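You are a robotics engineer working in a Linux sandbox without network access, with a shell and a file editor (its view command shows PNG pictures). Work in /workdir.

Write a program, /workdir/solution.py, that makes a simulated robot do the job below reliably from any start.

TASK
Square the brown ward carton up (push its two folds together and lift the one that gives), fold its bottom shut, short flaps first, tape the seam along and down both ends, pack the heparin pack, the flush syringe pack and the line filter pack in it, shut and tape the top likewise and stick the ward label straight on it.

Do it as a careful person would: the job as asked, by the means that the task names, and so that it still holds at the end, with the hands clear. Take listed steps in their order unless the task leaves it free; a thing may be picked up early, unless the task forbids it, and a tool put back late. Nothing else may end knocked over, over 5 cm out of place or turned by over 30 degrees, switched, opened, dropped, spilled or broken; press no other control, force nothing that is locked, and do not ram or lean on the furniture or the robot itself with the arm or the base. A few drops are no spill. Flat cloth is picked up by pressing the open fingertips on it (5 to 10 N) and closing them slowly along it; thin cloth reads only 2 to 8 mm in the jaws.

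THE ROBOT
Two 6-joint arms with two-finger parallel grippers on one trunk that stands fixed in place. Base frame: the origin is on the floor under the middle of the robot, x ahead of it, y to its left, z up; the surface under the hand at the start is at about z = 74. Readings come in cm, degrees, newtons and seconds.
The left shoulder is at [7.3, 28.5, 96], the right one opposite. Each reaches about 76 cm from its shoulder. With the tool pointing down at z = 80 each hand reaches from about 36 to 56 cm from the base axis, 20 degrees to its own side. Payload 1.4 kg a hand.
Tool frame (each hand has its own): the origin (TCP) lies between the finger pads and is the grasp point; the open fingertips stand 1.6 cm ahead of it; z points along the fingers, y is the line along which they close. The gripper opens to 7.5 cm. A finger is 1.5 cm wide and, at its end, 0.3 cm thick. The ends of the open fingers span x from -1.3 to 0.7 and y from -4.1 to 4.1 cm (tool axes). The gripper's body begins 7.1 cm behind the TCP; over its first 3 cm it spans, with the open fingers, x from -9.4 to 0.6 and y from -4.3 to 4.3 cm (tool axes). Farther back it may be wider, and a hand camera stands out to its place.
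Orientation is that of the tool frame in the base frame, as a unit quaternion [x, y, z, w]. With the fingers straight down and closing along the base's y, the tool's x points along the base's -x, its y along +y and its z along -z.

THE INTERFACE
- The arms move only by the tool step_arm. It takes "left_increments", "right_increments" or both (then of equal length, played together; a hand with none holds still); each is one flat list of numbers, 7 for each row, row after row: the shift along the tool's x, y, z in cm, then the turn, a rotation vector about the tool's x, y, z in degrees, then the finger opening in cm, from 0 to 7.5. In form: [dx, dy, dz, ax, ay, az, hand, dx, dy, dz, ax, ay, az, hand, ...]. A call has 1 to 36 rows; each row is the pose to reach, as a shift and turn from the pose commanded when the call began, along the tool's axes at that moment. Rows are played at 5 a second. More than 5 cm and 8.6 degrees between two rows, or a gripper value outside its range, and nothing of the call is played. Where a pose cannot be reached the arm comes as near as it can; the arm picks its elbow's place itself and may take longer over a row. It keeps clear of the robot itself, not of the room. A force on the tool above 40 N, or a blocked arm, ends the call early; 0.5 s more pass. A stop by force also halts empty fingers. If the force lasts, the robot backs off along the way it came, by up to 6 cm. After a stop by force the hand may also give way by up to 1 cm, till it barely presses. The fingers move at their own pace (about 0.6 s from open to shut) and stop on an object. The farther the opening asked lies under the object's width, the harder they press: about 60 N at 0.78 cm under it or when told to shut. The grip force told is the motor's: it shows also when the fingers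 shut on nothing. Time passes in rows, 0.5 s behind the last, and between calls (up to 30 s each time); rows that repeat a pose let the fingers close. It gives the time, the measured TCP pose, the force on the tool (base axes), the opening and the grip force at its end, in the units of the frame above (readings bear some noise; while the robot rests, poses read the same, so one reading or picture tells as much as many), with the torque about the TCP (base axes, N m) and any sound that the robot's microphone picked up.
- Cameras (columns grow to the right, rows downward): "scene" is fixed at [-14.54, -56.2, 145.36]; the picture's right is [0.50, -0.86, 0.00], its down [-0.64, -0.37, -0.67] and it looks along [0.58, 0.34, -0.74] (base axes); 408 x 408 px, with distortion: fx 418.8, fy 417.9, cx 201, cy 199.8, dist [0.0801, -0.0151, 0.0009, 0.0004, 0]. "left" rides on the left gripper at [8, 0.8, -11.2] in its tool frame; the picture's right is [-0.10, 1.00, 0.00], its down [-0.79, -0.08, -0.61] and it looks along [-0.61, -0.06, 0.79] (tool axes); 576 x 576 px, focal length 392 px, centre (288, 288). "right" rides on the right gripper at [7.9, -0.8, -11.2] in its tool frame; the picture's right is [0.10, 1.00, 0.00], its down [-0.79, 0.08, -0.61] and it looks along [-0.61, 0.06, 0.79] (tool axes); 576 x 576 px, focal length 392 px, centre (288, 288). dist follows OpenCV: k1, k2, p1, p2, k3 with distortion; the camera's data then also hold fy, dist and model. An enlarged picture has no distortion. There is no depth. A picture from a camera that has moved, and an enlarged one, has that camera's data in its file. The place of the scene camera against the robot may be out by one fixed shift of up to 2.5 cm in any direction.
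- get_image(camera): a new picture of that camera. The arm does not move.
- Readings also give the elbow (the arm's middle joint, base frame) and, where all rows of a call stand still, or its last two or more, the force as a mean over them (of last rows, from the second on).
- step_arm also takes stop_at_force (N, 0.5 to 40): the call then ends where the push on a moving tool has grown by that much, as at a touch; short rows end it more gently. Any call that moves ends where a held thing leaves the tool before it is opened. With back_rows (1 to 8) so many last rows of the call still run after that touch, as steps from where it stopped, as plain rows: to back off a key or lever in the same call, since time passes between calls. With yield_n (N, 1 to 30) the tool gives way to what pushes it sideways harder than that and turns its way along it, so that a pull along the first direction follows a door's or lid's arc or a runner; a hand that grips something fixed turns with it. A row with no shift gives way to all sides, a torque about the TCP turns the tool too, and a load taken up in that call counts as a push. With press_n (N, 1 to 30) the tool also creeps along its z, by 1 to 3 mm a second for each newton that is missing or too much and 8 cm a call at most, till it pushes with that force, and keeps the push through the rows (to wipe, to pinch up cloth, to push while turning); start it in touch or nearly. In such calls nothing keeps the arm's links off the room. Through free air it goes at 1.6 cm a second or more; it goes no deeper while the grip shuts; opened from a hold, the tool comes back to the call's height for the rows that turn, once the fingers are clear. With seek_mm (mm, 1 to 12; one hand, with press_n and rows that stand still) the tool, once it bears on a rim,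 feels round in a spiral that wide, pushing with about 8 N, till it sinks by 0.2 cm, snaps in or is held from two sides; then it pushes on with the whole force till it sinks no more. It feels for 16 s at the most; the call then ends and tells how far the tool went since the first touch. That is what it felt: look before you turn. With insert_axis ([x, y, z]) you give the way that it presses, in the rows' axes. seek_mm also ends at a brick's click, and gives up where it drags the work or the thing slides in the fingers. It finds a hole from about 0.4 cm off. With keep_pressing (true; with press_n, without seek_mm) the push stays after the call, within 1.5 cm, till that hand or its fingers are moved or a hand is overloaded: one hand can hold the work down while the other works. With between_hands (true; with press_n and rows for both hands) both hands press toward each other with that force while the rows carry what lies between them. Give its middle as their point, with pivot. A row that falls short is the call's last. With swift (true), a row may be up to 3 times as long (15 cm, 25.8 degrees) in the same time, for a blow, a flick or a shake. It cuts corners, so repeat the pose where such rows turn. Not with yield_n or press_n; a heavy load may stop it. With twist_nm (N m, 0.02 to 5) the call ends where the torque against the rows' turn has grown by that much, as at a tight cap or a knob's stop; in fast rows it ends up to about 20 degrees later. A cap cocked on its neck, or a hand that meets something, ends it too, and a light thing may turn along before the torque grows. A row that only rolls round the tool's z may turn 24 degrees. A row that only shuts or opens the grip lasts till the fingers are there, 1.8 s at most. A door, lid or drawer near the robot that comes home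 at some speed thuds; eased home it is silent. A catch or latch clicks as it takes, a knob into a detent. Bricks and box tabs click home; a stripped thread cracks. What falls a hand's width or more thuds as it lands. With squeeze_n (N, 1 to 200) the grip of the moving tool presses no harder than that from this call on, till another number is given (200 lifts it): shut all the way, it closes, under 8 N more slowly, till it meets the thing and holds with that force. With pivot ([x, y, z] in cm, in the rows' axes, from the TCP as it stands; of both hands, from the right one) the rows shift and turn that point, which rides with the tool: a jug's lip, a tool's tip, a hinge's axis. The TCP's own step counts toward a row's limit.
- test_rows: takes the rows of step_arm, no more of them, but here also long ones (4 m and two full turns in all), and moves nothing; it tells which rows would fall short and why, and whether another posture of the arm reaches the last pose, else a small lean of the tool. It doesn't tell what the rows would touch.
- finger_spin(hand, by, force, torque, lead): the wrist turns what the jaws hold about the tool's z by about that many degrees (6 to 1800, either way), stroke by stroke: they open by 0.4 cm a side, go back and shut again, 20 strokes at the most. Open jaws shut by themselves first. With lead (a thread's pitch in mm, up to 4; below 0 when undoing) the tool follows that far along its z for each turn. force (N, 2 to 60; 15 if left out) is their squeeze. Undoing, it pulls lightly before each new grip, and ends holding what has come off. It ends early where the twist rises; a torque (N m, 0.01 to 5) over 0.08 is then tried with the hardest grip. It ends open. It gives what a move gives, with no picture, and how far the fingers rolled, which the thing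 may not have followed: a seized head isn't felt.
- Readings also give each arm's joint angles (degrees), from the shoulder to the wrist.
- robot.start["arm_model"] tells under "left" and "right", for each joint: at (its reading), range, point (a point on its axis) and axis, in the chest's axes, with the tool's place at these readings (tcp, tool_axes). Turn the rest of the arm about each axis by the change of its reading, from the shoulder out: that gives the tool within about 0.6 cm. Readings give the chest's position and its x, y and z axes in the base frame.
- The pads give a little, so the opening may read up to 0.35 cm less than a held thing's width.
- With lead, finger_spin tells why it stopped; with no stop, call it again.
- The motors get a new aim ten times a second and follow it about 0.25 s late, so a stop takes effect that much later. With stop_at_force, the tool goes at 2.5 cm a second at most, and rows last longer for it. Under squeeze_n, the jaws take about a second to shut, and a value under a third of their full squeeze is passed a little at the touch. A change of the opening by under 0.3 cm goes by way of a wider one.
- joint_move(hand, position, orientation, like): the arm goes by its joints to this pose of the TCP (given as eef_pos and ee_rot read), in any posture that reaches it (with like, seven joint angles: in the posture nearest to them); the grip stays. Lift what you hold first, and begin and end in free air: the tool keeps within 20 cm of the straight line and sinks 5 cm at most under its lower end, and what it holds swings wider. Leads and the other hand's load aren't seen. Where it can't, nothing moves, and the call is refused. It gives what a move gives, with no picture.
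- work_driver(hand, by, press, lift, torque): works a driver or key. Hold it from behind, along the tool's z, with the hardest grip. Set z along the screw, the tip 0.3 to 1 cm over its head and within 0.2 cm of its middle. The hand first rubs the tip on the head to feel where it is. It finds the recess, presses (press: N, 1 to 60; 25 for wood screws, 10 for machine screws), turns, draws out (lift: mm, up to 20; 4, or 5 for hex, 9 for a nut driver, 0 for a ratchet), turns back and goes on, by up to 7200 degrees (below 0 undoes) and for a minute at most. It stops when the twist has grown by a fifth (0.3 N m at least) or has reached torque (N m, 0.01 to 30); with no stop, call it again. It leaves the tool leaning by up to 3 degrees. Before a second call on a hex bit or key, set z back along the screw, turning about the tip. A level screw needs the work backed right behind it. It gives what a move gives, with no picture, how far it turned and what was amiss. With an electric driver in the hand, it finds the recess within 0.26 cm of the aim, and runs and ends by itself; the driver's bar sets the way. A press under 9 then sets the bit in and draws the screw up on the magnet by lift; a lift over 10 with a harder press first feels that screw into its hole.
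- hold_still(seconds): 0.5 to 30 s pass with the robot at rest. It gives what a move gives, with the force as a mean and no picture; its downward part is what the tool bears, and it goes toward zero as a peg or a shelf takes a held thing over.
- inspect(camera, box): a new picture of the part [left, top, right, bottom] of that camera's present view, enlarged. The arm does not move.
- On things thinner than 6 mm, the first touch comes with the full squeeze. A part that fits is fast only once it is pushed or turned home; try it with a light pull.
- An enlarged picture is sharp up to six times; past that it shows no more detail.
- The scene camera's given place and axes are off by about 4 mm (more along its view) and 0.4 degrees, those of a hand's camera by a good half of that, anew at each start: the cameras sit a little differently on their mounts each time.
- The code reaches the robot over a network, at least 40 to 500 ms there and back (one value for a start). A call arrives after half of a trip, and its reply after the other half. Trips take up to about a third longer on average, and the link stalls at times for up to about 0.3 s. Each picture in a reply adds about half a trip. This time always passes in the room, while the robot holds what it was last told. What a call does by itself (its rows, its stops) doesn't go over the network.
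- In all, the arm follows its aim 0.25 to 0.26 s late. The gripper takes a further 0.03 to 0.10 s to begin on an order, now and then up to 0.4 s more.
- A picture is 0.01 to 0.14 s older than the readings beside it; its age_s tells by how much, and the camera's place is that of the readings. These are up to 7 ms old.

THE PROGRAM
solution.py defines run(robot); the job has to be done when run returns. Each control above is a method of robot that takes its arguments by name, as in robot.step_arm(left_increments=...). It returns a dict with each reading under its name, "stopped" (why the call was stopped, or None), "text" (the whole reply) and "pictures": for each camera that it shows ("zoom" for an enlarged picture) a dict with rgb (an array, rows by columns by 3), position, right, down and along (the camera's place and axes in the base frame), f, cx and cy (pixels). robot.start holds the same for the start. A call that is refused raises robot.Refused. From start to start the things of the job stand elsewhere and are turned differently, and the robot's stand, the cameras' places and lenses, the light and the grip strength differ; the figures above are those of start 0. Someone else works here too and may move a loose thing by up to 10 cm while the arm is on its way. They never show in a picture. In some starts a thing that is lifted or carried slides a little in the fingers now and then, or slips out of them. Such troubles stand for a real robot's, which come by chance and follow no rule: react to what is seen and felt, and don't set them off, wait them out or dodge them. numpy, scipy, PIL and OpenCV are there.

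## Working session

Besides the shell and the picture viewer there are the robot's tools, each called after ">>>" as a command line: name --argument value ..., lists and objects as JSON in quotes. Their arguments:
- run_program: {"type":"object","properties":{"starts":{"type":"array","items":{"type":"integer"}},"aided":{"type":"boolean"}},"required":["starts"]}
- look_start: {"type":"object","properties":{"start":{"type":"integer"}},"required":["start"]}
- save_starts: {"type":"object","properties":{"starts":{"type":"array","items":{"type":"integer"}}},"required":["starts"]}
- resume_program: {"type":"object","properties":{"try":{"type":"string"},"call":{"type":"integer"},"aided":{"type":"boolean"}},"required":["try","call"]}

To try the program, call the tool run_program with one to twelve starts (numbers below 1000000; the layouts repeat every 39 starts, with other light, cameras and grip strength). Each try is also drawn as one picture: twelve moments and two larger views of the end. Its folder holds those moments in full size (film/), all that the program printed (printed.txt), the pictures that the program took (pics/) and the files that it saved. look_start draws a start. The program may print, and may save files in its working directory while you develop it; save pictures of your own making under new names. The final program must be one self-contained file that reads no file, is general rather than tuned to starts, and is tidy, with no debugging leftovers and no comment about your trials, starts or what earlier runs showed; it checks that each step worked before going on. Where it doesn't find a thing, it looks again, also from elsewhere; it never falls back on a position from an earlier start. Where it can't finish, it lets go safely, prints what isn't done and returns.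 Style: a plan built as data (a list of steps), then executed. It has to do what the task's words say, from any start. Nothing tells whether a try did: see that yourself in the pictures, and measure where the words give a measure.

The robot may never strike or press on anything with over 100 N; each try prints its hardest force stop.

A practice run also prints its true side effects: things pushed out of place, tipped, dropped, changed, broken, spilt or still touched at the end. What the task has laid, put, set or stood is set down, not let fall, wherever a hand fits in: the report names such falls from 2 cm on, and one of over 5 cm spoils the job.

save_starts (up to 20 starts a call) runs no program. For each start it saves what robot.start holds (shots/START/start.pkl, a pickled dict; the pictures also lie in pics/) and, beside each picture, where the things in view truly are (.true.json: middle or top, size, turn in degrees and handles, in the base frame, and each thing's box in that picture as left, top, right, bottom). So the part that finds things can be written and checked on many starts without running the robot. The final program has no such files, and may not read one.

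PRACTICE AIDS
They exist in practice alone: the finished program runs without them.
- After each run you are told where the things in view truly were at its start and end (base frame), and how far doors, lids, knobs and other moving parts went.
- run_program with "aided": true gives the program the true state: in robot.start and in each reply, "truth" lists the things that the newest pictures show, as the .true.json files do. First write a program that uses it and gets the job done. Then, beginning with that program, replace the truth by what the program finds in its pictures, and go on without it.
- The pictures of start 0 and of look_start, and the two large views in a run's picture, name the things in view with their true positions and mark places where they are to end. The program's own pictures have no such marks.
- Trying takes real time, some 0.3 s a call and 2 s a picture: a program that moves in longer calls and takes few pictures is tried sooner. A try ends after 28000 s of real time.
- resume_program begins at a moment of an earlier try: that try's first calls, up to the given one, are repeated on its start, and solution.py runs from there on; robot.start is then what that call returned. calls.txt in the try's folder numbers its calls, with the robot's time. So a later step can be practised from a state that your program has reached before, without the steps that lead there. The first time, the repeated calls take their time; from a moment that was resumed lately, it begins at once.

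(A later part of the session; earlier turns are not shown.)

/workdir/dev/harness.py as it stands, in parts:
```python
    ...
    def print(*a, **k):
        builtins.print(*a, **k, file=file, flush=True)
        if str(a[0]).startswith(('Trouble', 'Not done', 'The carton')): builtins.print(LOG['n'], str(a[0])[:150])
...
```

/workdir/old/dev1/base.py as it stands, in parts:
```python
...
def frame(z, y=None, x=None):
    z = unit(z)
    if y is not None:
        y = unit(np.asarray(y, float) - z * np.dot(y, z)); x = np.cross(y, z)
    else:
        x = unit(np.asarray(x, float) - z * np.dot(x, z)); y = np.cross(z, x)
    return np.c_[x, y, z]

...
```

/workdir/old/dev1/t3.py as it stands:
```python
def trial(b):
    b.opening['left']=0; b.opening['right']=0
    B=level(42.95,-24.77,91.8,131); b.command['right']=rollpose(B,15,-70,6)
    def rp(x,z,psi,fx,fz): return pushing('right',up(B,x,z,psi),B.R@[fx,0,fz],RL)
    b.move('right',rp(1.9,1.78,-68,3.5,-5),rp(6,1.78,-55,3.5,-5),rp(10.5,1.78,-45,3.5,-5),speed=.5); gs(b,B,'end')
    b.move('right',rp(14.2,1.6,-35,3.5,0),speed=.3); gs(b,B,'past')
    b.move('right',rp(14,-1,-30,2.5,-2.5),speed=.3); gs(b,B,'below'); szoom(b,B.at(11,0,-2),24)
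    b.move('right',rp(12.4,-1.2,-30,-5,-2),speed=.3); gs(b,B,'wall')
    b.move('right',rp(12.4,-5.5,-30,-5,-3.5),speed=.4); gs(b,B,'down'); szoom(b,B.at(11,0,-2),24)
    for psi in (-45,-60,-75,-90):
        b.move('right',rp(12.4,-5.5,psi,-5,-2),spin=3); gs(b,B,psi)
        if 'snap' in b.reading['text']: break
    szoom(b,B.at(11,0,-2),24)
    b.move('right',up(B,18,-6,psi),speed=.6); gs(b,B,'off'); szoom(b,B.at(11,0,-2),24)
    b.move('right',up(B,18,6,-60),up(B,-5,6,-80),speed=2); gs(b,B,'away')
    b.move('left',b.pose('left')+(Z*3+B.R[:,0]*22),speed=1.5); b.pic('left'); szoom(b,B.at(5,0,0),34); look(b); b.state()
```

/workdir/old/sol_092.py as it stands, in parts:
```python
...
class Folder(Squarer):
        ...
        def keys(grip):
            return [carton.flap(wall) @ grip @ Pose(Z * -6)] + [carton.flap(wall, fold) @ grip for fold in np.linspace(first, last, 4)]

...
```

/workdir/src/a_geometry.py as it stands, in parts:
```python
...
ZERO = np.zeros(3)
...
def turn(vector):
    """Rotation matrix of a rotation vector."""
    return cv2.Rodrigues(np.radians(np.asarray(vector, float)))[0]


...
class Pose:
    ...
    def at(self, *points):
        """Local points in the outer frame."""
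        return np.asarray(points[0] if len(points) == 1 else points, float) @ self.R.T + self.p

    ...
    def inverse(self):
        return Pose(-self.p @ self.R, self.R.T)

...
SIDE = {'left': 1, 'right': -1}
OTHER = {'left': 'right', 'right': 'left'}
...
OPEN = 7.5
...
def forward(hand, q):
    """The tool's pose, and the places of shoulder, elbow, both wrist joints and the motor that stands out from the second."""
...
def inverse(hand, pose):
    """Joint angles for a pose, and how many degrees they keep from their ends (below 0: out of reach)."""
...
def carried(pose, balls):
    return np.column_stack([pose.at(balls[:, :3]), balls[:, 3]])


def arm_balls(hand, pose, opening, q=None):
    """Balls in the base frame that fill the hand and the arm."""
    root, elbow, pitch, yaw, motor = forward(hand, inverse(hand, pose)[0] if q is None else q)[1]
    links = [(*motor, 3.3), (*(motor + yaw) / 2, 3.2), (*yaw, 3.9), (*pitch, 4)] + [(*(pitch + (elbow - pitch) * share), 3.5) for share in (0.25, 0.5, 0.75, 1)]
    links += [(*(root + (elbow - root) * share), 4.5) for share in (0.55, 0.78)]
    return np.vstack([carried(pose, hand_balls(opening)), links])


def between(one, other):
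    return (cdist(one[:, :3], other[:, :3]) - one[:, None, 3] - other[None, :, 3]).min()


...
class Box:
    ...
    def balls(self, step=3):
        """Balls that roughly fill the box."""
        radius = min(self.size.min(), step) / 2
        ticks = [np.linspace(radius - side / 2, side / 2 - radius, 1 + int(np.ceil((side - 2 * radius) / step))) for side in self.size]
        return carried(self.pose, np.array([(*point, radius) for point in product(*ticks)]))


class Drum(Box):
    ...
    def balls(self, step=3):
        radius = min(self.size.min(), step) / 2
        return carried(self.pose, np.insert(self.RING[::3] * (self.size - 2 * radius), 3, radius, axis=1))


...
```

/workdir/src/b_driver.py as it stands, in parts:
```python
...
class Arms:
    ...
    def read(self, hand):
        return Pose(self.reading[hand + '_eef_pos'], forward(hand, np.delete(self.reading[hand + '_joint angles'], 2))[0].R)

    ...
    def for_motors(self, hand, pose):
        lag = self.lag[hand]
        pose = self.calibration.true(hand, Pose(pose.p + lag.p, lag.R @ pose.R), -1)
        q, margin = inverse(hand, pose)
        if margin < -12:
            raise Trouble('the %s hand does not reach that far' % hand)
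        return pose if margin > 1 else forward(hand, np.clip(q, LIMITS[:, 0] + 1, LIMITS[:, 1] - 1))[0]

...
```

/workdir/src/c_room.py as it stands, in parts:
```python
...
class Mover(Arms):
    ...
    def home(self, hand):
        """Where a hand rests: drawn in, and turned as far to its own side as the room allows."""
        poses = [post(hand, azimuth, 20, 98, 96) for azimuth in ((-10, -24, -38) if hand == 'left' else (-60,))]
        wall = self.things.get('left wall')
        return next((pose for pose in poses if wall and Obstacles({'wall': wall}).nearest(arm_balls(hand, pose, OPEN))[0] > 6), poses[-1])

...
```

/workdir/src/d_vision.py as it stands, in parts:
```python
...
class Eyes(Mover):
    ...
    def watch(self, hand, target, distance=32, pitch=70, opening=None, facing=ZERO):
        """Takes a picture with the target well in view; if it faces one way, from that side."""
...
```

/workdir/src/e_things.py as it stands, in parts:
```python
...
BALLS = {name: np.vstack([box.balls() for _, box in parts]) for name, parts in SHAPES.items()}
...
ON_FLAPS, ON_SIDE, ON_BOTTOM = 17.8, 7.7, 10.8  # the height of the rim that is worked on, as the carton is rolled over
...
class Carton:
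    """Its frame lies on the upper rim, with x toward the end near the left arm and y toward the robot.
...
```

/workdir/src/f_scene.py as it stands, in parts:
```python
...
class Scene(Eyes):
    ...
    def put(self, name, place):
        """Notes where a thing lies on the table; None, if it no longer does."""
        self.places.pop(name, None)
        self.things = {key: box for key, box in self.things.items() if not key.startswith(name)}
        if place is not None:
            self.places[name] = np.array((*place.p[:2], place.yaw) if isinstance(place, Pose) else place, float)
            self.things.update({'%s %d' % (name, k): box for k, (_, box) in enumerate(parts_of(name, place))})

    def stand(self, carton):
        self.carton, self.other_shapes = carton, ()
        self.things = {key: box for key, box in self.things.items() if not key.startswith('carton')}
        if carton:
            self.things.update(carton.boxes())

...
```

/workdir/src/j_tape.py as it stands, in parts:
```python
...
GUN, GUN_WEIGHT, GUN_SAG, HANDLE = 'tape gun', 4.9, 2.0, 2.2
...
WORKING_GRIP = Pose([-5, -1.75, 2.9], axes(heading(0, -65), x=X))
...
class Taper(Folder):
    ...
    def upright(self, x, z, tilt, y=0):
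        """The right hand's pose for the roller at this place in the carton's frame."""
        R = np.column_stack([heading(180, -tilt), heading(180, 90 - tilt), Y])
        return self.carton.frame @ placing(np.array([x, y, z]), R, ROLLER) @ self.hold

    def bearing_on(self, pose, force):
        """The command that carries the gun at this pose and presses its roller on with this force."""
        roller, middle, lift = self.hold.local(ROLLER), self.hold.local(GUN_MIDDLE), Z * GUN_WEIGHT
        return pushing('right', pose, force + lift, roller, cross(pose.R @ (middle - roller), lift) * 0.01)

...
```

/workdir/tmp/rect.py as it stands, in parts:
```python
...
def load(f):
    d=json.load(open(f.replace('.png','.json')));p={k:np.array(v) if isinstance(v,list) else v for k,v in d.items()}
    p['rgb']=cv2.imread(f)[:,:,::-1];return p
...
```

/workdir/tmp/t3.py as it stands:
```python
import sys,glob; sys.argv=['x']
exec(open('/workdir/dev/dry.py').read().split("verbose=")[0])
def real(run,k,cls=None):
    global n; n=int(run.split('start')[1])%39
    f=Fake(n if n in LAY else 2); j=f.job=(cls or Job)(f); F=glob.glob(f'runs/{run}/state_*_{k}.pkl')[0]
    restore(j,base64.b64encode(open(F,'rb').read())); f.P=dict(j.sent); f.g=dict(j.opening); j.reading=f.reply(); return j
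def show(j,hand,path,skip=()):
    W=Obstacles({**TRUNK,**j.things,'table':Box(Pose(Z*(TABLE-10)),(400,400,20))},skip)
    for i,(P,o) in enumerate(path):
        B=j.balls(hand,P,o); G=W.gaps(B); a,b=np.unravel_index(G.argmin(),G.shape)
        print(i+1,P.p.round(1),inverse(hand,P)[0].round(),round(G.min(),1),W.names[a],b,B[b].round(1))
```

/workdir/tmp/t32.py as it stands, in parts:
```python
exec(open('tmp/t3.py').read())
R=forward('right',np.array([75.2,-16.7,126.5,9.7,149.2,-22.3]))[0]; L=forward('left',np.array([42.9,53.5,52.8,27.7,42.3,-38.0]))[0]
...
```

```bash
cd /workdir; ls runs/096_start74 | tr '\n' ' '; grep -h "leant" runs/09*/log.txt | sort | uniq -c | sort -rn | head; grep -l "leant" runs/0[89]*/log.txt;  grep -v "head pan" runs/096_start74/log.txt | sed -n '/== 13 /,/#705/p' | cut -c1-200 | head -24; grep -v "head pan" runs/096_start74/log.txt | sed -n '/== 14 /,$p' | cut -c1-220; sed -n 98,157p src/e_things.py
```

```text
calls.txt film film.png log.txt pics printed.txt solution.py state_016_1.pkl state_111_2.pkl state_122_3.pkl state_203_4.pkl state_235_5.pkl state_303_6.pkl state_332_7.pkl state_332_8.pkl state_391_9.pkl state_454_10.pkl state_512_11.pkl state_528_12.pkl state_606_13.pkl state_638_14.pkl state_870_15.pkl state_939_16.pkl state_954_17.pkl state_955_18.pkl views.pkl       1  20.5,-6: 9.3 14.9 -6.0;  ! 324 ['the left forearm leant on something, up to 5 N', 'heard: snap']
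      1  18,-5.5: 10.5 13.9 -7.2;  ! 323 ['the left forearm leant on something, up to 10 N']
      1  15.3,-4.8: 8.3 10.1 -6.0;  ! 322 ['the left forearm leant on something, up to 10 N']
      1  13.5,-4.8: 2.3 -0.6 -6.2;  ! 321 ['the left forearm leant on something, up to 6 N', 'heard: rip']
      1   ! 883 ['the left forearm leant on something, up to 11 N']
      1   ! 882 ['the left forearm leant on something, up to 16 N']
      1   ! 881 ['the left forearm leant on something, up to 8 N']
      1   ! 880 ['the left forearm leant on something, up to 7 N']
      1   ! 879 ['the left forearm leant on something, up to 10 N']
      1   ! 878 ['the left forearm leant on something, up to 10 N']
runs/092_start6/log.txt
runs/096_start56/log.txt
runs/096_start60/log.txt
runs/096_start74/log.txt
== 13 fold_long_flaps #638 127s cpu 88 
#643 carried l[33.5, -12.7, 79.5] r[46.1, -31.2, 79.5] b[33.5, -26.3, 79.5] [46.1, -17.6, 79.5] -56.0 90 bbf=90 btf=45 fbf=90 ltf=87 lw=89 rbf=90 rtf=87 rw=89
   carton [ 39.7 -21.9 123.7   0.2  85.8  43.7  84.2  43.3] 251 0.98 ('miss', array([-0.1,  0. , -0.6]), 'bbf=90 btf=45 fbf=90 ftf=44 ltf=87 lw=89 rbf=90 rtf=87 rw=89')
   take tape gun -2.2
   take tape gun 0.0
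   gun in hand [ 0.    0.   -0.75  0.75  0.   -0.38] [-0.07 -0.03 -0.39  0.03  2.27 -0.03] [0.39 0.37 0.39 1.41 1.4  1.42] 39 0.83 [ 0.07 -0.08 -0.05] ('miss', array([-0.4,  0. ,  0.4]), 88)
#675 shut [ 8.7  -0.16 -0.24] l[33.5, -12.7, 79.5] r[46.1, -31.2, 79.5] b[33.5, -26.3, 79.5] [46.1, -17.6, 79.5] -56.0 90 btf=90 ftf=90 ltf=90 lw=89 rtf=90 rw=89
 -14.2,-5.1: 0.1 0.2 0.0; -12.4,-4.8: 0.7 0.5 -0.3;  ! 678 ['heard: rip']
 -12.4,-4.6: 0.1 0.2 -0.1 rip;  ! 679 ['heard: snap, rip']
 -12.4,-3.6: 0.1 -0.1 0.3 snap rip;  ! 680 ['heard: rip']
 -12.4,-2: 0.2 -0.1 -0.0 rip;  ! 681 ['heard: rip']
 -12.4,0.2: 0.3 0.0 -0.1 rip; -12.05,1.2: 0.6 -0.3 0.3; -11.2,1.6: 1.4 -0.7 0.5;  ! 684 ['heard: rip']
 -8,1.6: 1.0 0.8 -0.9 rip; -4,1.6: -0.8 1.2 -1.0;  ! 686 ['heard: snap']
 -0.3,1.6: -0.4 0.8 -1.0 snap;#687 half l[33.5, -12.7, 79.5] r[46.1, -31.2, 79.5] b[33.5, -26.3, 79.5] [46.1, -17.6, 79.5] -56.0 90 btf=90 ftf=90 ltf=91 lw=89 rtf=91 rw=89
   hold [ 3.  -5.7  0.6] [-0.72  0.27 -0.64] (np.float64(1.7378713334525007), 'arm')
  ! 695 ['heard: rip']
 3.5,1.6: -1.2 0.6 -1.0 rip;  ! 696 ['heard: rip']
 7,1.6: -0.6 0.0 -0.8 rip;  ! 697 ['heard: rip']
 10.5,1.6: 0.4 -1.0 -0.5 rip;  ! 698 ['heard: rip']
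 13.4,1: 0.1 -0.9 -0.4 rip; 13.1,-1: -1.0 -0.2 1.2;  ! 700 ['heard: rip']
 12.3,-1.3: -1.0 0.3 0.8 rip; 12.3,-2.4: -1.0 0.2 0.3;  ! 702 ['heard: rip']
 12.3,-3.5: -1.0 0.0 0.1 rip;  ! 703 ['heard: snap, rip']
 12.3,-4.6: -1.0 0.1 -0.0 snap rip; 12.3,-4.7: -0.9 -0.0 -0.0;#705 down l[33.5, -12.7, 79.5] r[46.1, -31.2, 79.5] b[33.5, -26.4, 79.5] [46.1, -17.6, 79.5] -56.0 90 btf=90 ftf=90 ltf=90 lw=89 rtf=90 rw
== 14 tape #870 838s cpu 111 
   carton [ 40.9 -24.1 124.7   0.3  90.   90.   90.   90. ] 295 0.98 ('miss', array([-0.1, -0.3, -0.5]), 'btf=90 ftf=90 ltf=90 lw=89 rtf=90 rw=89')
   label way left (-40, 15, -90) (-40, 15, -90) [ 0.  -2.8  0.6] 90.0 0.7 1.2
  ! 878 ['the left forearm leant on something, up to 10 N']
Trouble while trying to stick the label on: stopped in row 13 (left hand): the arm was blocked; the commanded pose is now the measured one
TROUBLE 878 Trouble ['stick_label:2603', 'peel_label:2507', 'arrive:599', 'travel:596', 'play:377']
  ! 879 ['the left forearm leant on something, up to 10 N']
  ! 880 ['the left forearm leant on something, up to 7 N']
  ! 881 ['the left forearm leant on something, up to 8 N']
  ! 882 ['the left forearm leant on something, up to 16 N']
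  ! 883 ['the left forearm leant on something, up to 11 N']
   carton [ 40.8 -24.1 124.7   0.1  84.2  86.3  90.   87.8] 276 0.99 ('miss', array([-0.2, -0.3, -0.5]), 'btf=90 ftf=90 ltf=90 lw=89 rtf=90 rw=89')
   carton [ 40.9 -24.1 124.7   0.1  84.2  86.3  90.   87.8] 276 0.99 ('miss', array([-0.2, -0.3, -0.5]), 'btf=90 ftf=90 ltf=90 lw=89 rtf=90 rw=89')
   label way left (-30, 15, -90) (-30, 15, -90) [ 0.  -2.8  0.6] 90.0 0.5 0.9
   label way left (-30, 15, -90) (-30, 15, -90) [ 1.5 -2.8  0.6] 90.0 0.3 0.9
   label way left (-20, 15, -90) (-20, 15, -90) [0.  2.8 0.6] 90.0 0.2 1.0
   label at [  64.9   -13.05 -107.7 ] war[-0.  -0.4  6.3]
#902 label pinched 0.03 (array([-1.4, -0.5,  5.5]), -115.0, 3) l[34.6, -14.6, 79.5] r[47.5, -32.9, 79.5] b[34.9, -28.2, 79.5] [47.3, -19.2, 79.5] -55.0 90 btf=90 ftf=90 ltf=90 lw=89 rtf=90 rw=89
#906 label peeled 0.03 (array([-1. ,  1.6,  5.6]), -116.0, 32) l[34.6, -14.6, 79.5] r[47.5, -32.9, 79.5] b[34.9, -28.2, 79.5] [47.3, -19.2, 79.5] -55.0 90 btf=90 ftf=90 ltf=90 lw=89 rtf=90 rw=89
   label seen [  0.01  -2.49  85.41  40.67 -23.89 124.59] [0.11 0.13 1.9 ] 60 0.94 ('true', array([ 0.2, -2.3,  0.9]), 83, 5, [84.9, 86.4], True)
   label seen [ -0.05  -2.75  89.2   40.69 -23.8  124.56] [0.12 0.14 1.91] 55 0.89 ('true', array([ 0.2, -2.8,  0.9]), 87, 5, [85.0, 86.4], True)
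   hold [-1.02 -1.24  0.6 ] [-0.27 -0.58 -0.77] (np.float64(0.9273585503495043), 'carton outer flap')
#921 label held ('true', array([ 0. , -2.7,  0.9]), 88, 5, [84.9, 86.4], True) l[34.4, -14.6, 79.5] r[47.7, -32.6, 79.5] b[34.9, -28.3, 79.5] [47.2, -19.0, 79.5] -53.0 90 btf=90 ftf=90 ltf=90 lw=89 rtf=90 rw=89
#925 label left ('true', array([ 0.1, -2.8,  0.2]), 87, 0, [85.0, 85.1], True) l[34.4, -14.7, 79.5] r[47.7, -32.6, 79.5] b[34.9, -28.3, 79.5] [47.2, -19.0, 79.5] -53.0 90 btf=90 ftf=90 ltf=90 lw=89 rtf=90 rw=89
   label seen [ -0.18  -3.23  87.92  40.76 -23.95 125.84] [0.3  0.12 2.21] 70 1.0 ('true', array([ 0.1, -2.8,  0.2]), 87, 0, [85.0, 85.1], True)
   label seen [ -0.17  -3.23  87.72  40.8  -23.94 125.86] [0.29 0.12 2.14] 73 1.0 ('true', array([ 0.1, -2.7,  0.2]), 87, 0, [84.9, 85.0], True)
== 15 stick_label #939 312s cpu 126 
   take tape gun 0.0
== 16 return_gun #954 43s cpu 128 
== 17 rest #955 3s cpu 128 
The carton is packed, taped and labelled.
        if total > 30 and allowed(values) and not askew and (best is None or total * share ** 4 > best[0]):
            best = total * share ** 4, placed(values), share
    return best and best[1:]


# ---------------------------------------------------------------- the table and what stands on it for good

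CELL = 0.5
GRID = np.stack(np.meshgrid(np.arange(-30, 110, CELL), np.arange(-100, 70, CELL), [TABLE], indexing='ij'), axis=-1)[:, :, 0]


def floor_plan(views):
    """For each cell of the table's plane: whether any view shows bare table there, and whether any shows white."""
    bare, white = np.zeros((2, *GRID.shape[:2]), np.float32)
    for view in views:
        pixels = view.project(GRID)
        near = (view.eye.local(GRID)[..., 2] > 5) & (np.linalg.norm(GRID - view.camera.p, axis=2) < 80)
        for plan, colour in ((bare, 'table'), (white, 'white')):
            np.maximum(plan, sample(view.colour[colour] * view.open, pixels) * near, out=plan)
    bare = cv2.morphologyEx(np.uint8(bare > 0.6), cv2.MORPH_OPEN, np.ones((5, 5)))
    _, patches, stats, _ = cv2.connectedComponentsWithStats(bare)
    bare = (stats[patches, 4] * CELL ** 2 > 80) & (patches > 0)
    return bare, (white > 0.5) & ~bare


class Desk:
    """The table's frame (x away from the robot, y to the left), its edges, the walls behind and to the left, and the leaflet."""

    def __init__(self, views, carton):
        bare, white = floor_plan(views)
        cells = GRID[bare]
        rim = GRID[bare & (cv2.dilate(np.uint8(white), np.ones((5, 5))) > 0)]

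        def straight(yaw):
            return sum((rim @ axis > np.percentile(cells @ axis, 99.8) - 1.5).sum() for axis in (heading(yaw), heading(yaw + 90)))

        self.yaw = max(np.arange(-50, 51) + bearing(carton), key=straight)
        self.frame = level(0, 0, TABLE, self.yaw)
        (self.front, _, _), (self.back, self.left, _) = np.percentile(self.frame.local(cells), (0.1, 99.9), axis=0)
        self.boxes = {'left wall': Box(self.frame @ Pose([0, self.left + 21, 50]), (400, 40, 100)),
                      'back wall': Box(self.frame @ Pose([self.back + 21, 0, 50]), (40, 400, 100)),
                      'leaflet': self.leaflet(np.float32(white) - bare, self.frame.local([*carton[:2], 0]))}

    def margin(self, points):
        """How far the points lie inside the table's edges."""
        x, y, _ = np.moveaxis(self.frame.local(points), -1, 0)
        return np.min([x - self.front, self.back - x, self.left - y], axis=0)

    def leaflet(self, whiteness, carton):
        """It stands like a tent behind the carton: a straight white foot with bare table before it and beside it."""
        spots = np.stack(np.meshgrid(*[np.arange(-26, 26.1, CELL)] * 2, [0], indexing='ij'), axis=-1)[:, :, 0]
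        depth, side, _ = np.moveaxis(self.frame.local(GRID), 2, 0)
        possible = (depth < self.back - 8) & (depth > carton[0] + 10) & (abs(side - carton[1]) < 28)
        yaws, scores = np.arange(-24, 25, 3) + self.yaw, []
        for yaw in yaws:
            x, y, _ = np.moveaxis(spots @ turn(Z * yaw), 2, 0)
            kernel = np.where(abs(y) < 21, np.sign(x) * (abs(x) < 3), -1.0 * ((x > 0) & (x < 5) & (abs(y) < 25)))
            scores.append(cv2.filter2D(whiteness, -1, kernel / np.abs(kernel).sum()) * possible)
        k, i, j = np.unravel_index(np.argmax(scores), np.shape(scores))
        return Box(level(*GRID[i, j], yaws[k]) @ Pose(ZERO, turn(Y * 20)) @ Pose([7.2, 0, 10]), (16, 43, 37))
```

```bash
cd /workdir; grep -n "^TRUNK" -A8 src/a_geometry.py; grep -n "def watch" -A22 src/d_vision.py; grep -m2 "head pan" runs/096_start74/log.txt | cut -c1-300; grep -c "head pan" runs/096_*/log.txt; cat > tmp/t33.py <<'E'
exec(open('tmp/t3.py').read())
j=real('096_start56',5)
j.stand(Carton([39.7,-16.4,125.9,-2.8,86.5,43.,87.7,45.8],ON_FLAPS))
j.put(GUN,None); j.held=GUN; j.hold=WORKING_GRIP; j.load['right']=carried(WORKING_GRIP.inverse(),BALLS[GUN]); j.sag=2
P=j.bearing_on(j.upright(-4,9.5,65),ZERO); j.command['right']=P; j.sent['right']=j.for_motors('right',P); j.robot.P['right']=j.sent['right']
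H=j.home('left'); j.command['left']=H; j.sent['left']=j.for_motors('left',H); j.robot.P['left']=j.sent['left']
def play(paths,**k):
    for h,p in paths.items():
        show(j,h,p); print([round(between(j.balls(h,q,o),j.balls(OTHER[h])),1) for q,o in p])
    raise SystemExit
j.play=play
print(j.desk.left,j.desk.yaw,j.desk.back)
try: j.watch('left', j.carton.frame.at(0, 0, 7), 42, 35, OPEN)
except SystemExit: pass
j=real('096_start74',15)
print(j.desk.left,j.desk.yaw,j.desk.back)
j.play=play
j.find_carton=lambda *a,**k:None
print(j.command['left'].p,j.command['right'].p)
E
python3 tmp/t33.py; sed -n 1,80p src/m_label.py
```

```text
255:TRUNK = {'crossbar': Box(Pose([4.25, 0, 81.7]), (26.5, 88, 8.5)),
256-         'mast': Box(Pose([-3, 0, 120]), (10, 10, 80)),
257-         'left base': Box(Pose([6, 30, 91]), (12, 12, 16)),
258-         'right base': Box(Pose([6, -30, 91]), (12, 12, 16))}
245:    def watch(self, hand, target, distance=32, pitch=70, opening=None, facing=ZERO):
246-        """Takes a picture with the target well in view; if it faces one way, from that side."""
247-        def poses(choice):
248-            return [placing(target, choice[0], LENS + SIGHT * choice[1])]
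249-
250-        rolls = range(-105, 106, 15) if facing.any() else range(-60, 61, 30)
251-        choices = [(cost + abs(more) * 0.06 + 8 * facing @ R @ SIGHT, (R, distance + more)) for more in (-10, -5, 0, 5, 10, 18)
252-                   for cost, R in postures(hand, target, range(-30, 31, 15), range(30, 91, 10), rolls, pitch)]
253-        self.travel(hand, *poses(self.choose(hand, choices, poses, enough=3, opening=opening)), opening)
254-        return self.look(hand)
runs/096_start36/log.txt:0
runs/096_start37/log.txt:0
runs/096_start38/log.txt:0
runs/096_start50/log.txt:0
runs/096_start52/log.txt:0
runs/096_start55/log.txt:0
runs/096_start56/log.txt:0
runs/096_start57/log.txt:0
runs/096_start58/log.txt:0
runs/096_start60/log.txt:0
runs/096_start62/log.txt:0
runs/096_start74/log.txt:0
44.970071843577045 0.02031799513178889 88.9835444814141
1 [26.6 24.9 98.3] [ 14.  -3. 107.  76.  90.   0.] 7.0 left base 41 [  7.1  29.7 110.5   4.5]
2 [27.4 23.  98.7] [ 18.  -6. 108.  72.  90.   0.] 6.9 left base 41 [  6.4  29.9 110.4   4.5]
3 [28.  21.1 99.4] [ 22.  -9. 109.  68.  90.   0.] 6.8 left base 41 [  5.8  30.1 110.3   4.5]
4 [ 28.5  19.  100.3] [ 26. -12. 109.  64.  90.   0.] 6.7 left base 41 [  5.2  30.4 110.2   4.5]
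5 [ 28.6  16.9 101.4] [ 30. -14. 110.  60.  90.   0.] 6.6 left base 41 [  4.6  30.8 110.1   4.5]
6 [ 28.6  14.8 102.7] [ 34. -17. 111.  56.  90.   0.] 6.4 left base 41 [  4.1  31.3 109.9   4.5]
7 [ 28.2  12.6 104.2] [ 38. -20. 111.  53.  90.   0.] 6.2 left base 41 [  3.7  31.8 109.7   4.5]
8 [ 27.6  10.5 105.8] [ 42. -23. 112.  49.  90.   0.] 5.9 left base 41 [  3.3  32.4 109.4   4.5]
9 [ 26.7   8.6 107.6] [ 46. -25. 113.  45.  90.   0.] 5.6 left base 41 [  3.1  33.  109.1   4.5]
10 [ 25.5   6.8 109.6] [ 50. -28. 113.  41.  90.   0.] 4.5 left wall 40 [ -0.7  38.  119.3   3.5]
11 [ 24.    5.2 111.7] [ 54. -31. 114.  37.  90.   0.] 3.1 left wall 40 [ -0.8  39.4 118.7   3.5]
[np.float64(29.6), np.float64(28.1), np.float64(26.0), np.float64(24.0), np.float64(22.2), np.float64(20.7), np.float64(19.8), np.float64(18.6), np.float64(17.6), np.float64(17.4), np.float64(18.0)]
50.448305172428654 -46.484896309716504 89.76654833212663
[28.68 -5.44 91.83] [ 25.71 -25.7  106.15]


# ---------------------------------------------------------------- the label; its frame has y along it, away from the end that is pinched

LABEL, LID = 'ward label', 0.6
PAPER = SHAPES[LABEL][1][1]
DROOPING = np.array([(x, y, -0.55 * (y + 5), 1) for x in (-3, 0, 3) for y in (-1, 1.5, 4)])
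# Its places on the carton's top, each with a cost: lengthwise, beside the seam.
LABEL_SPOTS = [(abs(x) * 0.2 + abs(abs(y) - 2.8) * 0.5, level(x, y, LID, yaw)) for x in (0, -1.5, 1.5) for y in (2.8, -2.8, 1.5, -1.5) for yaw in (90, -90)]
PRESSES = np.array([(1.5, 1, 0), (2.3, 0.3, 0), (1.5, 3, 0), (2.3, 2.5, 0), (0, 2, 0), (0, 4, 0)])
SWERVE = 0.04  # pinched askew, the label turns by this share of that angle as it bends, and again as it is pressed flat
DABS = [(x, y + x / 6, 0) for y in (0.7, 2.1, 3.5, 4.8, -0.7, -2.1, -3.5, -4.8) for x in (0, 2.6, -2.6)]


def on_label(aside, pitch, roll):
    """A hand that pinches the label's free end, pointing this far off its length."""
    return placing(np.array([np.clip(aside / 20, -1.9, 1.9), -4.2, 0]), pointing(90 + aside, pitch, roll), TIP)


class Labeller(Packer):
    label_way = label_place = None

    def fed_label(self):
        return foot(self.places[LABEL]) @ PAPER.pose

    def peeling(self, grip):
        """The hand's way before the label, onto it and off the feeder with it."""
        frame, back = self.fed_label(), unit(grip.R[:, 2] * [-1, -1, 0])
        return [frame @ (grip + shift) for shift in (back * 5.5, ZERO, (0, -0.5, 2), (0, -2.5, 5), back * 3 + (0, -7, 7))]

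    def laying(self, goal, aside, pitch, roll):
        """The hand's way down with the label, which trails over the carton till it lies flat, and out from under it."""
        grip = on_label(aside, pitch, roll)
        return [goal @ (grip + shift) for shift in ((0, 3, 9), (0, 2, 4), Z * 0.9, unit(grip.R[:, 2] * [-1, -1, 0]) * 2.4 + (0, -1.4, 1.2))]

    def pressing(self, hand, grip, spot, place):
        """Where the other hand may press the label's far half down, and what this hand takes up meanwhile."""
        way = self.laying(self.carton.frame @ spot, *grip)
        return place.at(PRESSES * [-np.sign(grip[0] + 0.1), 1, 1]), np.vstack([arm_balls(hand, pose, 1.2) for pose in (way[2] + Z * 1.2, *way[2:])])

    def choose_label_way(self):
        """The hand that takes the label, its grips at the feeder and over the carton, and the label's place there."""
        results = []
        for hand in SIDE:
            away = self.resting(OTHER[hand])
            gauge = self.gauge(hand, 3, (LABEL + ' 1',), away)
            grips = [(abs(aside + 50 * SIDE[hand]) * 0.01 + abs(pitch - 15) * 0.03, (aside, pitch, roll))
                     for aside in range(-90, 91, 10) for pitch in (8, 15, 22, 30) for roll in (-90, 90)]
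            grips = [(cost + 3 * max(0, 0.6 - room), grip) for cost, grip in grips
                     for room in [gauge([pose + Z * 0.3 for pose in self.peeling(on_label(*grip))], 0)[0]] if room > 0.1]
            choices = [(cost + (pitch - 15) * 0.03, (grip, (grip[0], pitch, grip[2]))) for cost, grip in grips for pitch in (15, 24, 33)]
            for cost, spot in LABEL_SPOTS:
                score, choice, room, _ = self.best(hand, choices, lambda choice: [
                    pose + Z * 0.8 for pose in self.laying(self.carton.frame @ spot, *choice[1])[::-1]], enough=0.8, opening=1, other=away)
                results += [(score - cost, hand, choice, spot)] * int(room > 0.1)
        best = -20, None
        for score, hand, (grip, over), spot in sorted(results, key=lambda result: -result[0]):
            if score > best[0]:
                spots, taken = self.pressing(hand, over, spot, spot)
                room = self.best(OTHER[hand], self.presses(OTHER[hand], spots), lambda pose: [pose], enough=1.1, opening=0, other=taken)[2]
                best = max(best, (score - 4 * max(0, 1 - room), (hand, grip, over, spot)), key=lambda pair: pair[0])
                print('   label way', hand, grip, over, spot.p, spot.yaw, round(score, 1), round(room, 1))  #dev
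        if best[1] is None:
            raise Trouble('no hand can take the label to the carton')
        return best[1]

    def peel_label(self):
        for _ in range(4):
            hand, grip, over, spot = self.choose_label_way()
            self.rest(OTHER[hand])
            if self.locate(LABEL, hand) > 2.5:
                continue
            self.arrive(hand, self.peeling(on_label(*grip))[0], 3)
            seen = self.places[LABEL]
            if self.refine(self.look(hand), {LABEL: seen}) and np.hypot(*(self.places[LABEL] - seen)[:2]) < 2:
                break
        way = self.peeling(on_label(*grip))
        print('   label at', self.places[LABEL], check(self, LABEL))  #dev
        self.arrive(hand, way[0], 3)
        for back in np.outer((0, -0.7, -1.4), self.fed_label().R[:, 1]):
```

```bash
cd /workdir; sed -n 112,154p src/a_geometry.py; python3 - <<'E'
import pickle,glob
f=sorted(glob.glob('shots/*/start.pkl'))[:1]; print(f)
if f:
    s=pickle.load(open(f[0],'rb')); print(s['arm_model']['right']); print(s['right_elbow'],s['right_joint angles'])
E
ls start0/pics
```

```text
# ---------------------------------------------------------------- the arms

SIDE = {'left': 1, 'right': -1}
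OTHER = {'left': 'right', 'right': 'left'}
LIMITS = np.array([[-148, 173], [-88, 118], [2, 175], [-88, 88], [2, 178], [-118, 118]], float)
STIFFNESS = np.array([400, 400, 300, 14, 14, 10.0])
FLANGE = np.array([[0, 0, 1], [0, 1, 0], [-1, 0, 0]], float)
OPEN = 7.5
TIP = np.array([-0.3, 0, 1.6])


def shoulder(hand):
    return np.array([6, 30 * SIDE[hand], 96.0])


def forward(hand, q):
    """The tool's pose, and the places of shoulder, elbow, both wrist joints and the motor that stands out from the second."""
    s = SIDE[hand]
    R = turn(Z * -s * q[0])
    joints = [shoulder(hand) + R @ [2, 0, 0]]
    for angle, link in ((q[1], [0, 0, 26.4]), (q[2] - 90, [24.5, 0, 6]), (q[3], [7.4, 0, 0])):
        R = R @ turn(Y * angle)
        joints.append(joints[-1] + R @ link)
    motor, R = joints[-1] + R[:, 2] * 7, R @ turn(Z * s * (q[4] - 90)) @ turn(X * -s * q[5])
    return Pose(joints[-1] + R @ [16.63, 0, -4.4], R @ FLANGE), joints + [motor]


def inverse(hand, pose):
    """Joint angles for a pose, and how many degrees they keep from their ends (below 0: out of reach)."""
    s, upper, fore = SIDE[hand], 26.4, 25.22
    w = pose.at(-4.4, 0, -16.63) - shoulder(hand)
    azimuth = bearing(w)
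    R = turn(Z * -azimuth) @ pose.R @ FLANGE.T
    yaw = np.degrees(np.arcsin(np.clip(R[1, 0], -1, 1)))
    pitch = (bearing([R[0, 0], -R[2, 0]]) + 90) % 360 - 90
    R = turn(Z * -yaw) @ turn(Y * -pitch) @ R
    out, up = np.hypot(w[0], w[1]) - 2 - 7.4 * cos(pitch), w[2] + 7.4 * sin(pitch)
    span = np.hypot(out, up)
    bend = np.degrees(np.arccos(np.clip((span ** 2 - upper ** 2 - fore ** 2) / (2 * upper * fore), -1, 1)))
    lean = bearing([up, out]) - bearing([upper + fore * cos(bend), fore * sin(bend)])
    q = np.array([-s * azimuth, lean, bend + 13.76, pitch - lean - bend + 76.24, 90 + s * yaw, -s * bearing(R[1:, 1])])
    return q, min((q - LIMITS[:, 0]).min(), (LIMITS[:, 1] - q).min(), 8 * (upper + fore - span))
['shots/0/start.pkl']
{'at': [-2.52, 5.45, 0.0, 92.18, 82.33, 89.68, -2.73], 'range': [[-148.0, 173.0], [-88.0, 118.0], [0.0, 0.0], [2.0, 175.0], [-88.0, 88.0], [2.0, 178.0], [-118.0, 118.0]], 'point': [[6.0, -30.0, -4.09], [8.0, -30.09, 0.0], [8.0, -30.09, 0.0], [10.5, -30.2, 26.28], [35.56, -31.3, 28.97], [39.51, -31.48, 21.58], [35.57, -31.28, 18.04]], 'axis': [[0.0, 0.0, 1.0], [0.044, 0.999, 0.0], [0.0, 0.0, 0.0], [0.044, 0.999, 0.0], [0.044, 0.999, 0.0], [-0.999, 0.044, -0.0007], [0.0009, 0.0056, -1.0]], 'slides': [False, False, False, False, False, False, False], 'tcp': [31.18, -31.22, 4.94], 'tool_axes': [[-1.0, -0.0037, -0.001], [-0.0037, 1.0, 0.0056], [0.0009, 0.0056, -1.0]]}
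[10.48, -29.99, 122.38] [-2.5, 5.4, 0.0, 92.2, 82.3, 89.7, -2.7]
000_left.json
000_left.png
000_right.json
000_right.png
000_scene.json
000_scene.png
```

```bash
cd /workdir; cat > tmp/t34.py <<'E'
exec(open('tmp/t3.py').read())
import json
j=real('096_start52',2)
fs=sorted(glob.glob('runs/096_start52/film/*')); print(fs)
c=json.load(open(sorted(glob.glob('runs/096_start52/pics/*scene.json'))[-1])); print(c.keys())
im=cv2.imread(fs[11]); print(im.shape); k=900/im.shape[0]; im=cv2.resize(im,(900,900)); s=900/408
P=j.home('right'); q=inverse('right',P)[0]
root,elbow,pitch,yaw,motor=forward('right',q)[1]
R=turn(Z*q[0])@turn(Y*(q[1]+q[2]-90))
def draw(B,col):
    for b in B:
        d=np.array(b[:3])-c['position']; z=d@c['along']; u=(c['f']*(d@c['right'])/z+c['cx'])*s; v=(c['f']*(d@c['down'])/z+c['cy'])*s
        cv2.circle(im,(int(u),int(v)),int(b[3]*c['f']/z*s),col,1)
draw(arm_balls('right',P,OPEN)[33:],(0,0,255))
P=j.home('left'); draw(arm_balls('left',P,OPEN)[33:],(0,0,255))
q=inverse('left',P)[0]; root,elbow,pitch,yaw,motor=forward('left',q)[1]; R=turn(Z*-q[0])@turn(Y*(q[1]+q[2]-90))
draw([(*(elbow+R@[x,0,z]),r) for x,z,r in ((18.4,6,3),(12.2,6,3),(5.5,5.5,3.5))],(255,0,0))
cv2.imwrite('tmp/m.png',np.hstack([im,cv2.resize(cv2.imread(fs[1]),(900,900))]))
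E
python3 tmp/t34.py
```

```text
['runs/096_start52/film/00_0s.png', 'runs/096_start52/film/01_46s.png', 'runs/096_start52/film/02_71s.png', 'runs/096_start52/film/03_90s.png', 'runs/096_start52/film/04_113s.png', 'runs/096_start52/film/05_141s.png', 'runs/096_start52/film/06_168s.png', 'runs/096_start52/film/07_199s.png', 'runs/096_start52/film/08_229s.png', 'runs/096_start52/film/09_248s.png', 'runs/096_start52/film/10_281s.png', 'runs/096_start52/film/11_346s.png']
dict_keys(['position', 'right', 'down', 'along', 'f', 'cx', 'cy', 'fy', 'dist', 'model', 'age_s'])
(400, 640, 3)
```

View /workdir/tmp/m.png

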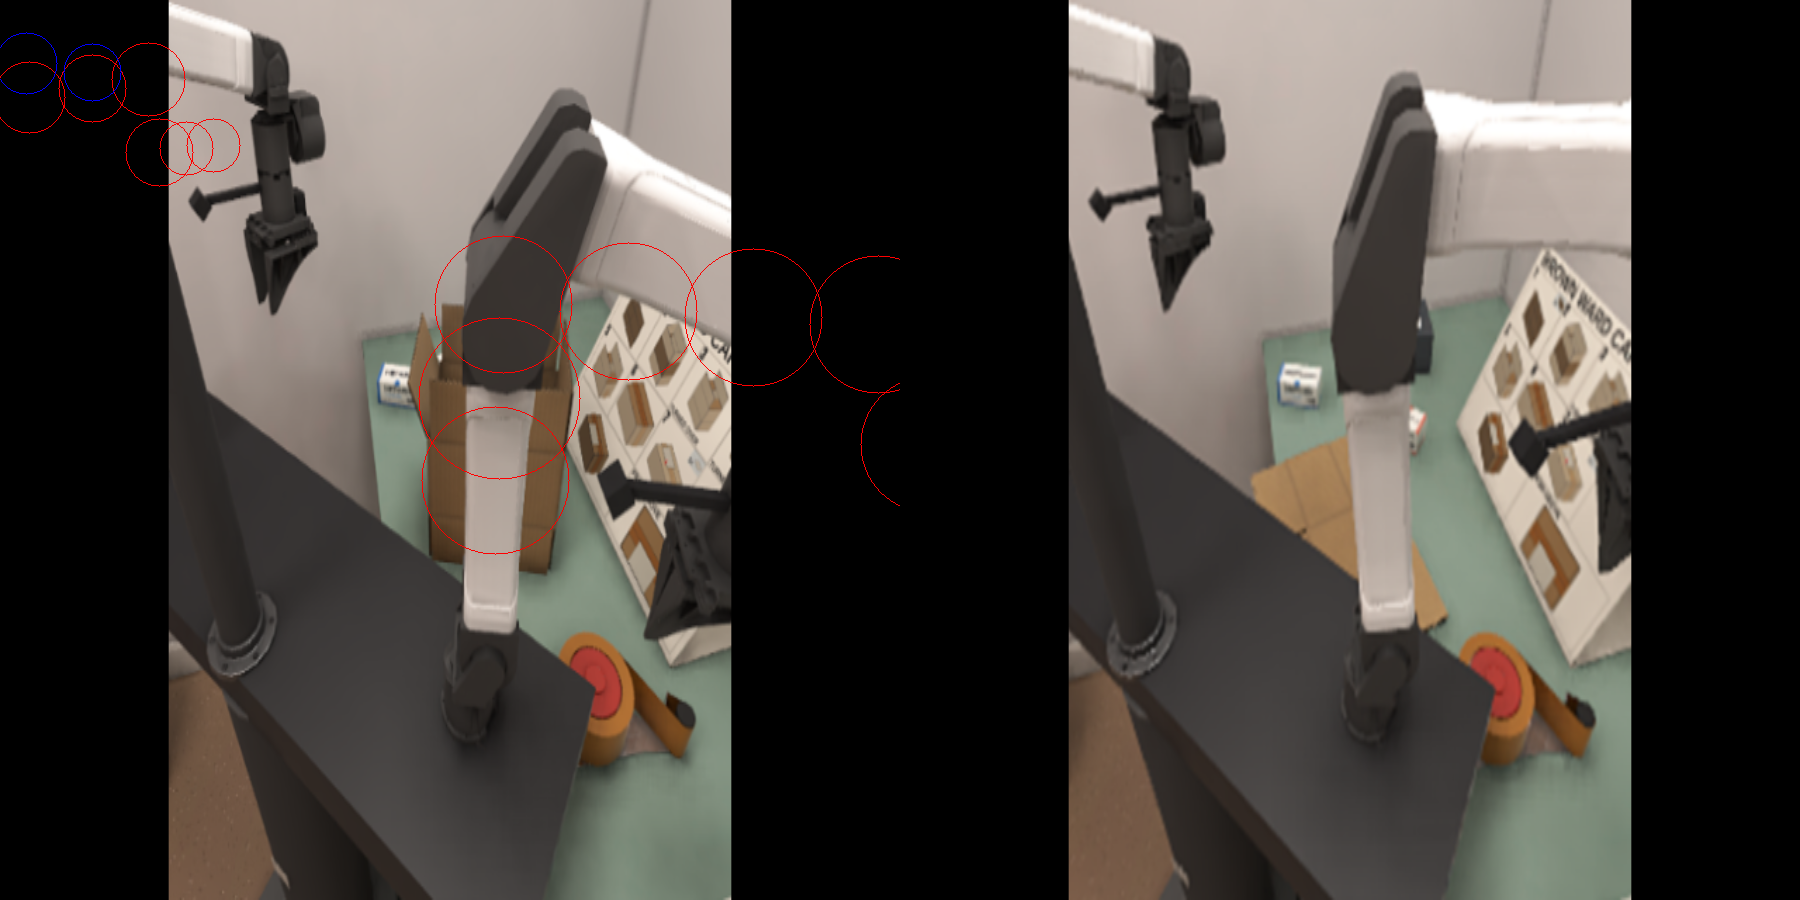

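```bash
cd /workdir; cat > tmp/t34.py <<'E'
exec(open('tmp/t3.py').read())
import json
j=real('096_start52',2)
fs=sorted(glob.glob('runs/096_start52/film/*'))
c=json.load(open(sorted(glob.glob('runs/096_start52/pics/*scene.json'))[-1]))
im=cv2.resize(cv2.imread(fs[11])[:,120:520],(800,800)); s=800/408
def draw(B,col):
    for b in B:
        d=np.array(b[:3])-c['position']; z=d@c['along']; u=(c['f']*(d@c['right'])/z+c['cx'])*s; v=(c['f']*(d@c['down'])/z+c['cy'])*s
        cv2.circle(im,(int(u),int(v)),int(b[3]*c['f']/z*s),col,1)
for h in SIDE:
    P=j.home(h); draw(arm_balls(h,P,OPEN)[33:],(0,0,255))
    q=inverse(h,P)[0]; root,elbow,pitch,yaw,motor=forward(h,q)[1]; R=turn(Z*-SIDE[h]*q[0])@turn(Y*(q[1]+q[2]-90))
    draw([(*(elbow+R@[x,0,z]),r) for x,z,r in ((18.4,6,3.5),(12.2,6,3.5),(5,6.5,4))],(255,0,0))
cv2.imwrite('tmp/m.png',im)
E
python3 tmp/t34.py
```

```text
(no output)
```

View /workdir/tmp/m.png

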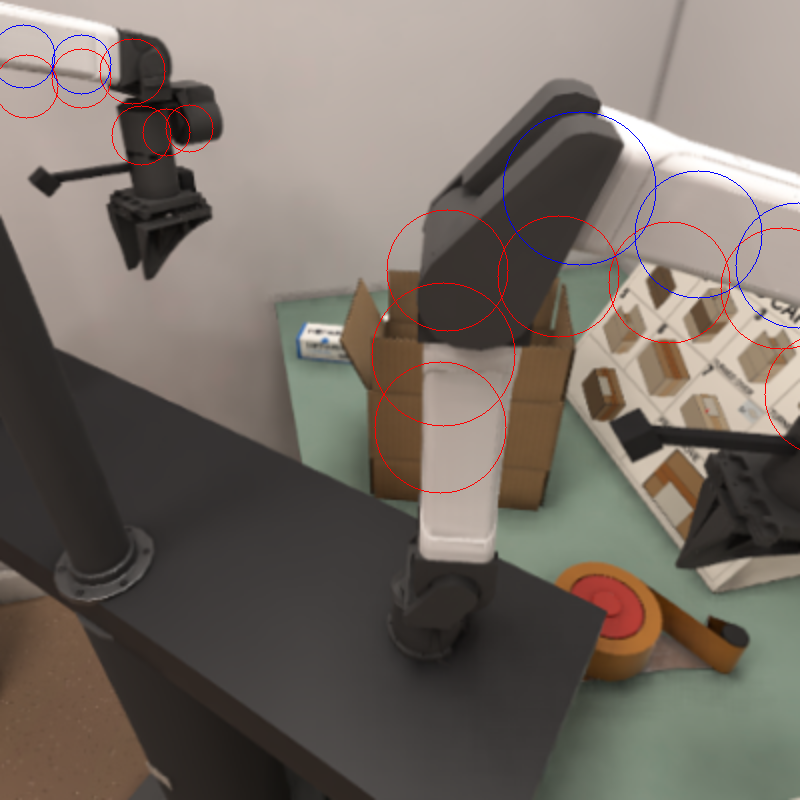

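```bash
cd /workdir; cat src/k_turn.py | sed -n 1,82p; for s in 50 55 57; do echo "=== $s"; grep -v "head pan" runs/096_start$s/log.txt | grep -B4 -A1 "^Trouble" | grep -v "heard: rip\|^--" | cut -c1-400; done; grep -B3 -A1 "^Trouble" runs/096_start38/log.txt | head -5 | cut -c1-400
```

```text
# ---------------------------------------------------------------- carrying the carton between both hands

SECTION = np.array([(0, y, z) for y in (-7.7, 7.7) for z in (5.6, -12.8)])
CLAMP_FORCE, CLAMP_OPENING = 7, {'left': 5, 'right': 0}


def axle(place, roll, lift=0):
    """A level frame in the middle of the carton, when that is rolled by this angle from standing on its flaps."""
    return foot(place) + Z * (lift - (SECTION @ turn(X * roll).T)[:, 2].min())


def on_end(hand, frame, R, roll, out):
    """A hand at its end wall. The left one turns the carton with two fingertips; the right one is only a pivot."""
    if hand == 'left':
        return frame @ placing(X * (11.2 + out), turn(X * roll) @ R, np.array([-1, 0, 1.6]))
    return frame @ placing(X * -(11.2 + out), R, TIP)


class Carrier(Retriever):
    def carry(self, start, goal, first, last, force=CLAMP_FORCE):
        """Clamps the carton by its end walls and carries it from start to goal, while rolling it from the first to the last angle."""
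        shares = np.linspace(0, 1, 31 if first != last else 16)
        keys = [(axle(start + (goal - start) * share, first + (last - first) * share, np.interp(share, (0, 0.14, 0.86, 1), (0, 1.5, 1.5, 0))),
                 (last - first) * (share - 0.5)) for share in shares]
        ways = {'left': [(abs(pitch - 33) * 0.03 + abs(roll) * 0.01, turn(X * roll) @ pointing(180, pitch))
                         for pitch in (25, 33, 41) for roll in range(-45, 46, 15)],
                'right': [((1 - pointing(azimuth, pitch)[0, 2]) * 3 + abs(roll) * 0.003, pointing(azimuth, pitch, roll))
                          for azimuth in range(-72, 1, 6) for pitch in range(10, 61, 10) for roll in range(-100, 101, 20)]}

        def poses(hand, R, keys, out):
            return [on_end(hand, frame, R, roll, out) for frame, roll in keys]

        def samples(hand, R):
            return poses(hand, R, keys[::len(keys) // 2], 0) + poses(hand, R, keys[::len(keys) - 1], 3)

        def clamps(*skip):
            sweep = Drum(keys[len(keys) // 2][0] @ Pose(ZERO, turn(Y * 90)), (30, 30, max(2, 20 - np.linalg.norm((goal - start) * [1.2, 1.2, 0.3]))))
            return {hand: self.choose(hand, ways[hand], partial(samples, hand), opening=CLAMP_OPENING[hand], skip=('carton', 'arm', *skip),
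                                      extra={'sweep': sweep}, enough=1.2) for hand in SIDE}

        try:
            chosen = clamps()
        except Trouble:
            zone = np.vstack([arm_balls(hand, pose, CLAMP_OPENING[hand]) for hand, R in clamps('pack').items() for pose in samples(hand, R)])
            self.clear_packs(np.vstack([zone, self.claim()]), self.packs_near(zone))
            chosen = clamps()
        for hand in SIDE:
            self.travel(hand, *poses(hand, chosen[hand], keys[:1], 3), CLAMP_OPENING[hand])
        self.settle(*SIDE, tries=1)
        closing = [(2, 0), (1, 0), (0, 0), (0, 0.25), (0, 0.5), (0, 0.75), (0, 1)]
        script = [(keys[0], *step) for step in closing] + [(key, 0, 1) for key in keys] + [(keys[-1], *step) for step in closing[::-1] + [(3, 0)]]
        self.play({hand: [(pushing(hand, *poses(hand, chosen[hand], [key], out), key[0].R[:, 0] * -SIDE[hand] * force * share), CLAMP_OPENING[hand])
                          for key, out, share in script] for hand in SIDE})
        peek(self, 'carried')  #dev

    def straighten(self, name):
        """Brings the carton to the site of this name, if it stands off it."""
        site = getattr(self, name)
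        for _ in range(3):
            here, roll = self.carton.values[:3], ROLLS[self.carton.height]
            if np.hypot(*(here - site)[:2]) < 2.5 and abs(here[2] - site[2]) < 4.5:
                return
            self.carry(here, site, roll, roll)
            self.stand(Carton([*site, *self.carton.values[3:]], self.carton.height))
            self.find_carton()
        raise Trouble('the carton does not stay at its site')

    def turn_over(self):
        """Two quarter turns stand the carton on its taped bottom. One that does not take is repeated with a firmer clamp."""
        force = CLAMP_FORCE
        while self.carton.height != ON_BOTTOM:
            if force > 2 * CLAMP_FORCE:
                raise Trouble('the carton does not turn between the hands')
            self.straighten('turn_site')
            before, roll = self.carton, ROLLS[self.carton.height]
            self.carry(before.values[:3], self.turn_site, roll, roll + 90, force)
            self.stand(Carton([*self.turn_site, 0, 0, 0, 0, 0], ON_BOTTOM if roll else ON_SIDE))
            self.things['carton as it may be'] = Drum(axle(self.turn_site, 90) @ Pose(ZERO, turn(Y * 90)), (25, 25, 22))
            self.find_carton(before)
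            force += 3 * (self.carton.height == before.height)
=== 50
== 15 stick_label #875 184s cpu 108 
   take tape gun 0.01
   slide tape gun right [ 11.82 -53.99] [ 12.26 -50.17] -3 room 1.8
   touch 0.2 0.28 1   touch 0.5 0.5 6   touch 0.8 0.78 7   touch 1.1 0.98 19   touch 1.4 0.97 14  ! 903 ["right hand out of reach, approached as far as the arm can: row 16 (row 16: the arm would meet the robot's body; short by 0.4 cm and 0.0 degrees)"]
Trouble while trying to put the tape gun back: right hand out of reach, approached as far as the arm can: row 16 (row 16: the arm would meet the robot's body; short by 0.4 cm and 0.0 degrees)
TROUBLE 903 Trouble ['return_gun:1908', 'slide:1315', 'move:412', 'play:377']
=== 55
=== 57
 12.3,-4.6: 0.4 0.0 0.0 rip; 12.3,-4.7: 0.5 -0.1 -0.1;#324 down l[34.9, -15.4, 86.9] r[47.5, -33.9, 86.9] [34.7, -28.9, 86.9] -56.0 90 bbf=90 fbf=90 ftf=1 lbf=91 lw=89 rbf=91 rtf=1 rw=89
 13.2,-4.8: 1.0 -0.3 -0.4; 13.5,-4.8: 1.0 0.1 -0.5; 15.3,-4.8: 1.2 0.1 -0.5; 18,-5.5: 1.1 -0.1 -0.4; 20.5,-6: 0.9 -0.2 -0.4;  ! 330 ['heard: snap']
 23,-6.5: 0.9 -0.2 -0.5 snap;  ! 338 ["right hand out of reach, approached as far as the arm can: row 1 (row 1: the arm can't take that pose from this posture; short by 0.0 cm and 3.0 degrees)"]
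Trouble while trying to tape the bottom: right hand out of reach, approached as far as the arm can: row 1 (row 1: the arm can't take that pose from this posture; short by 0.0 cm and 3.0 degrees)
TROUBLE 338 Trouble ['tape:2054', 'run_gun:2026', 'lay:1832', 'grip:415', 'play:377']
```

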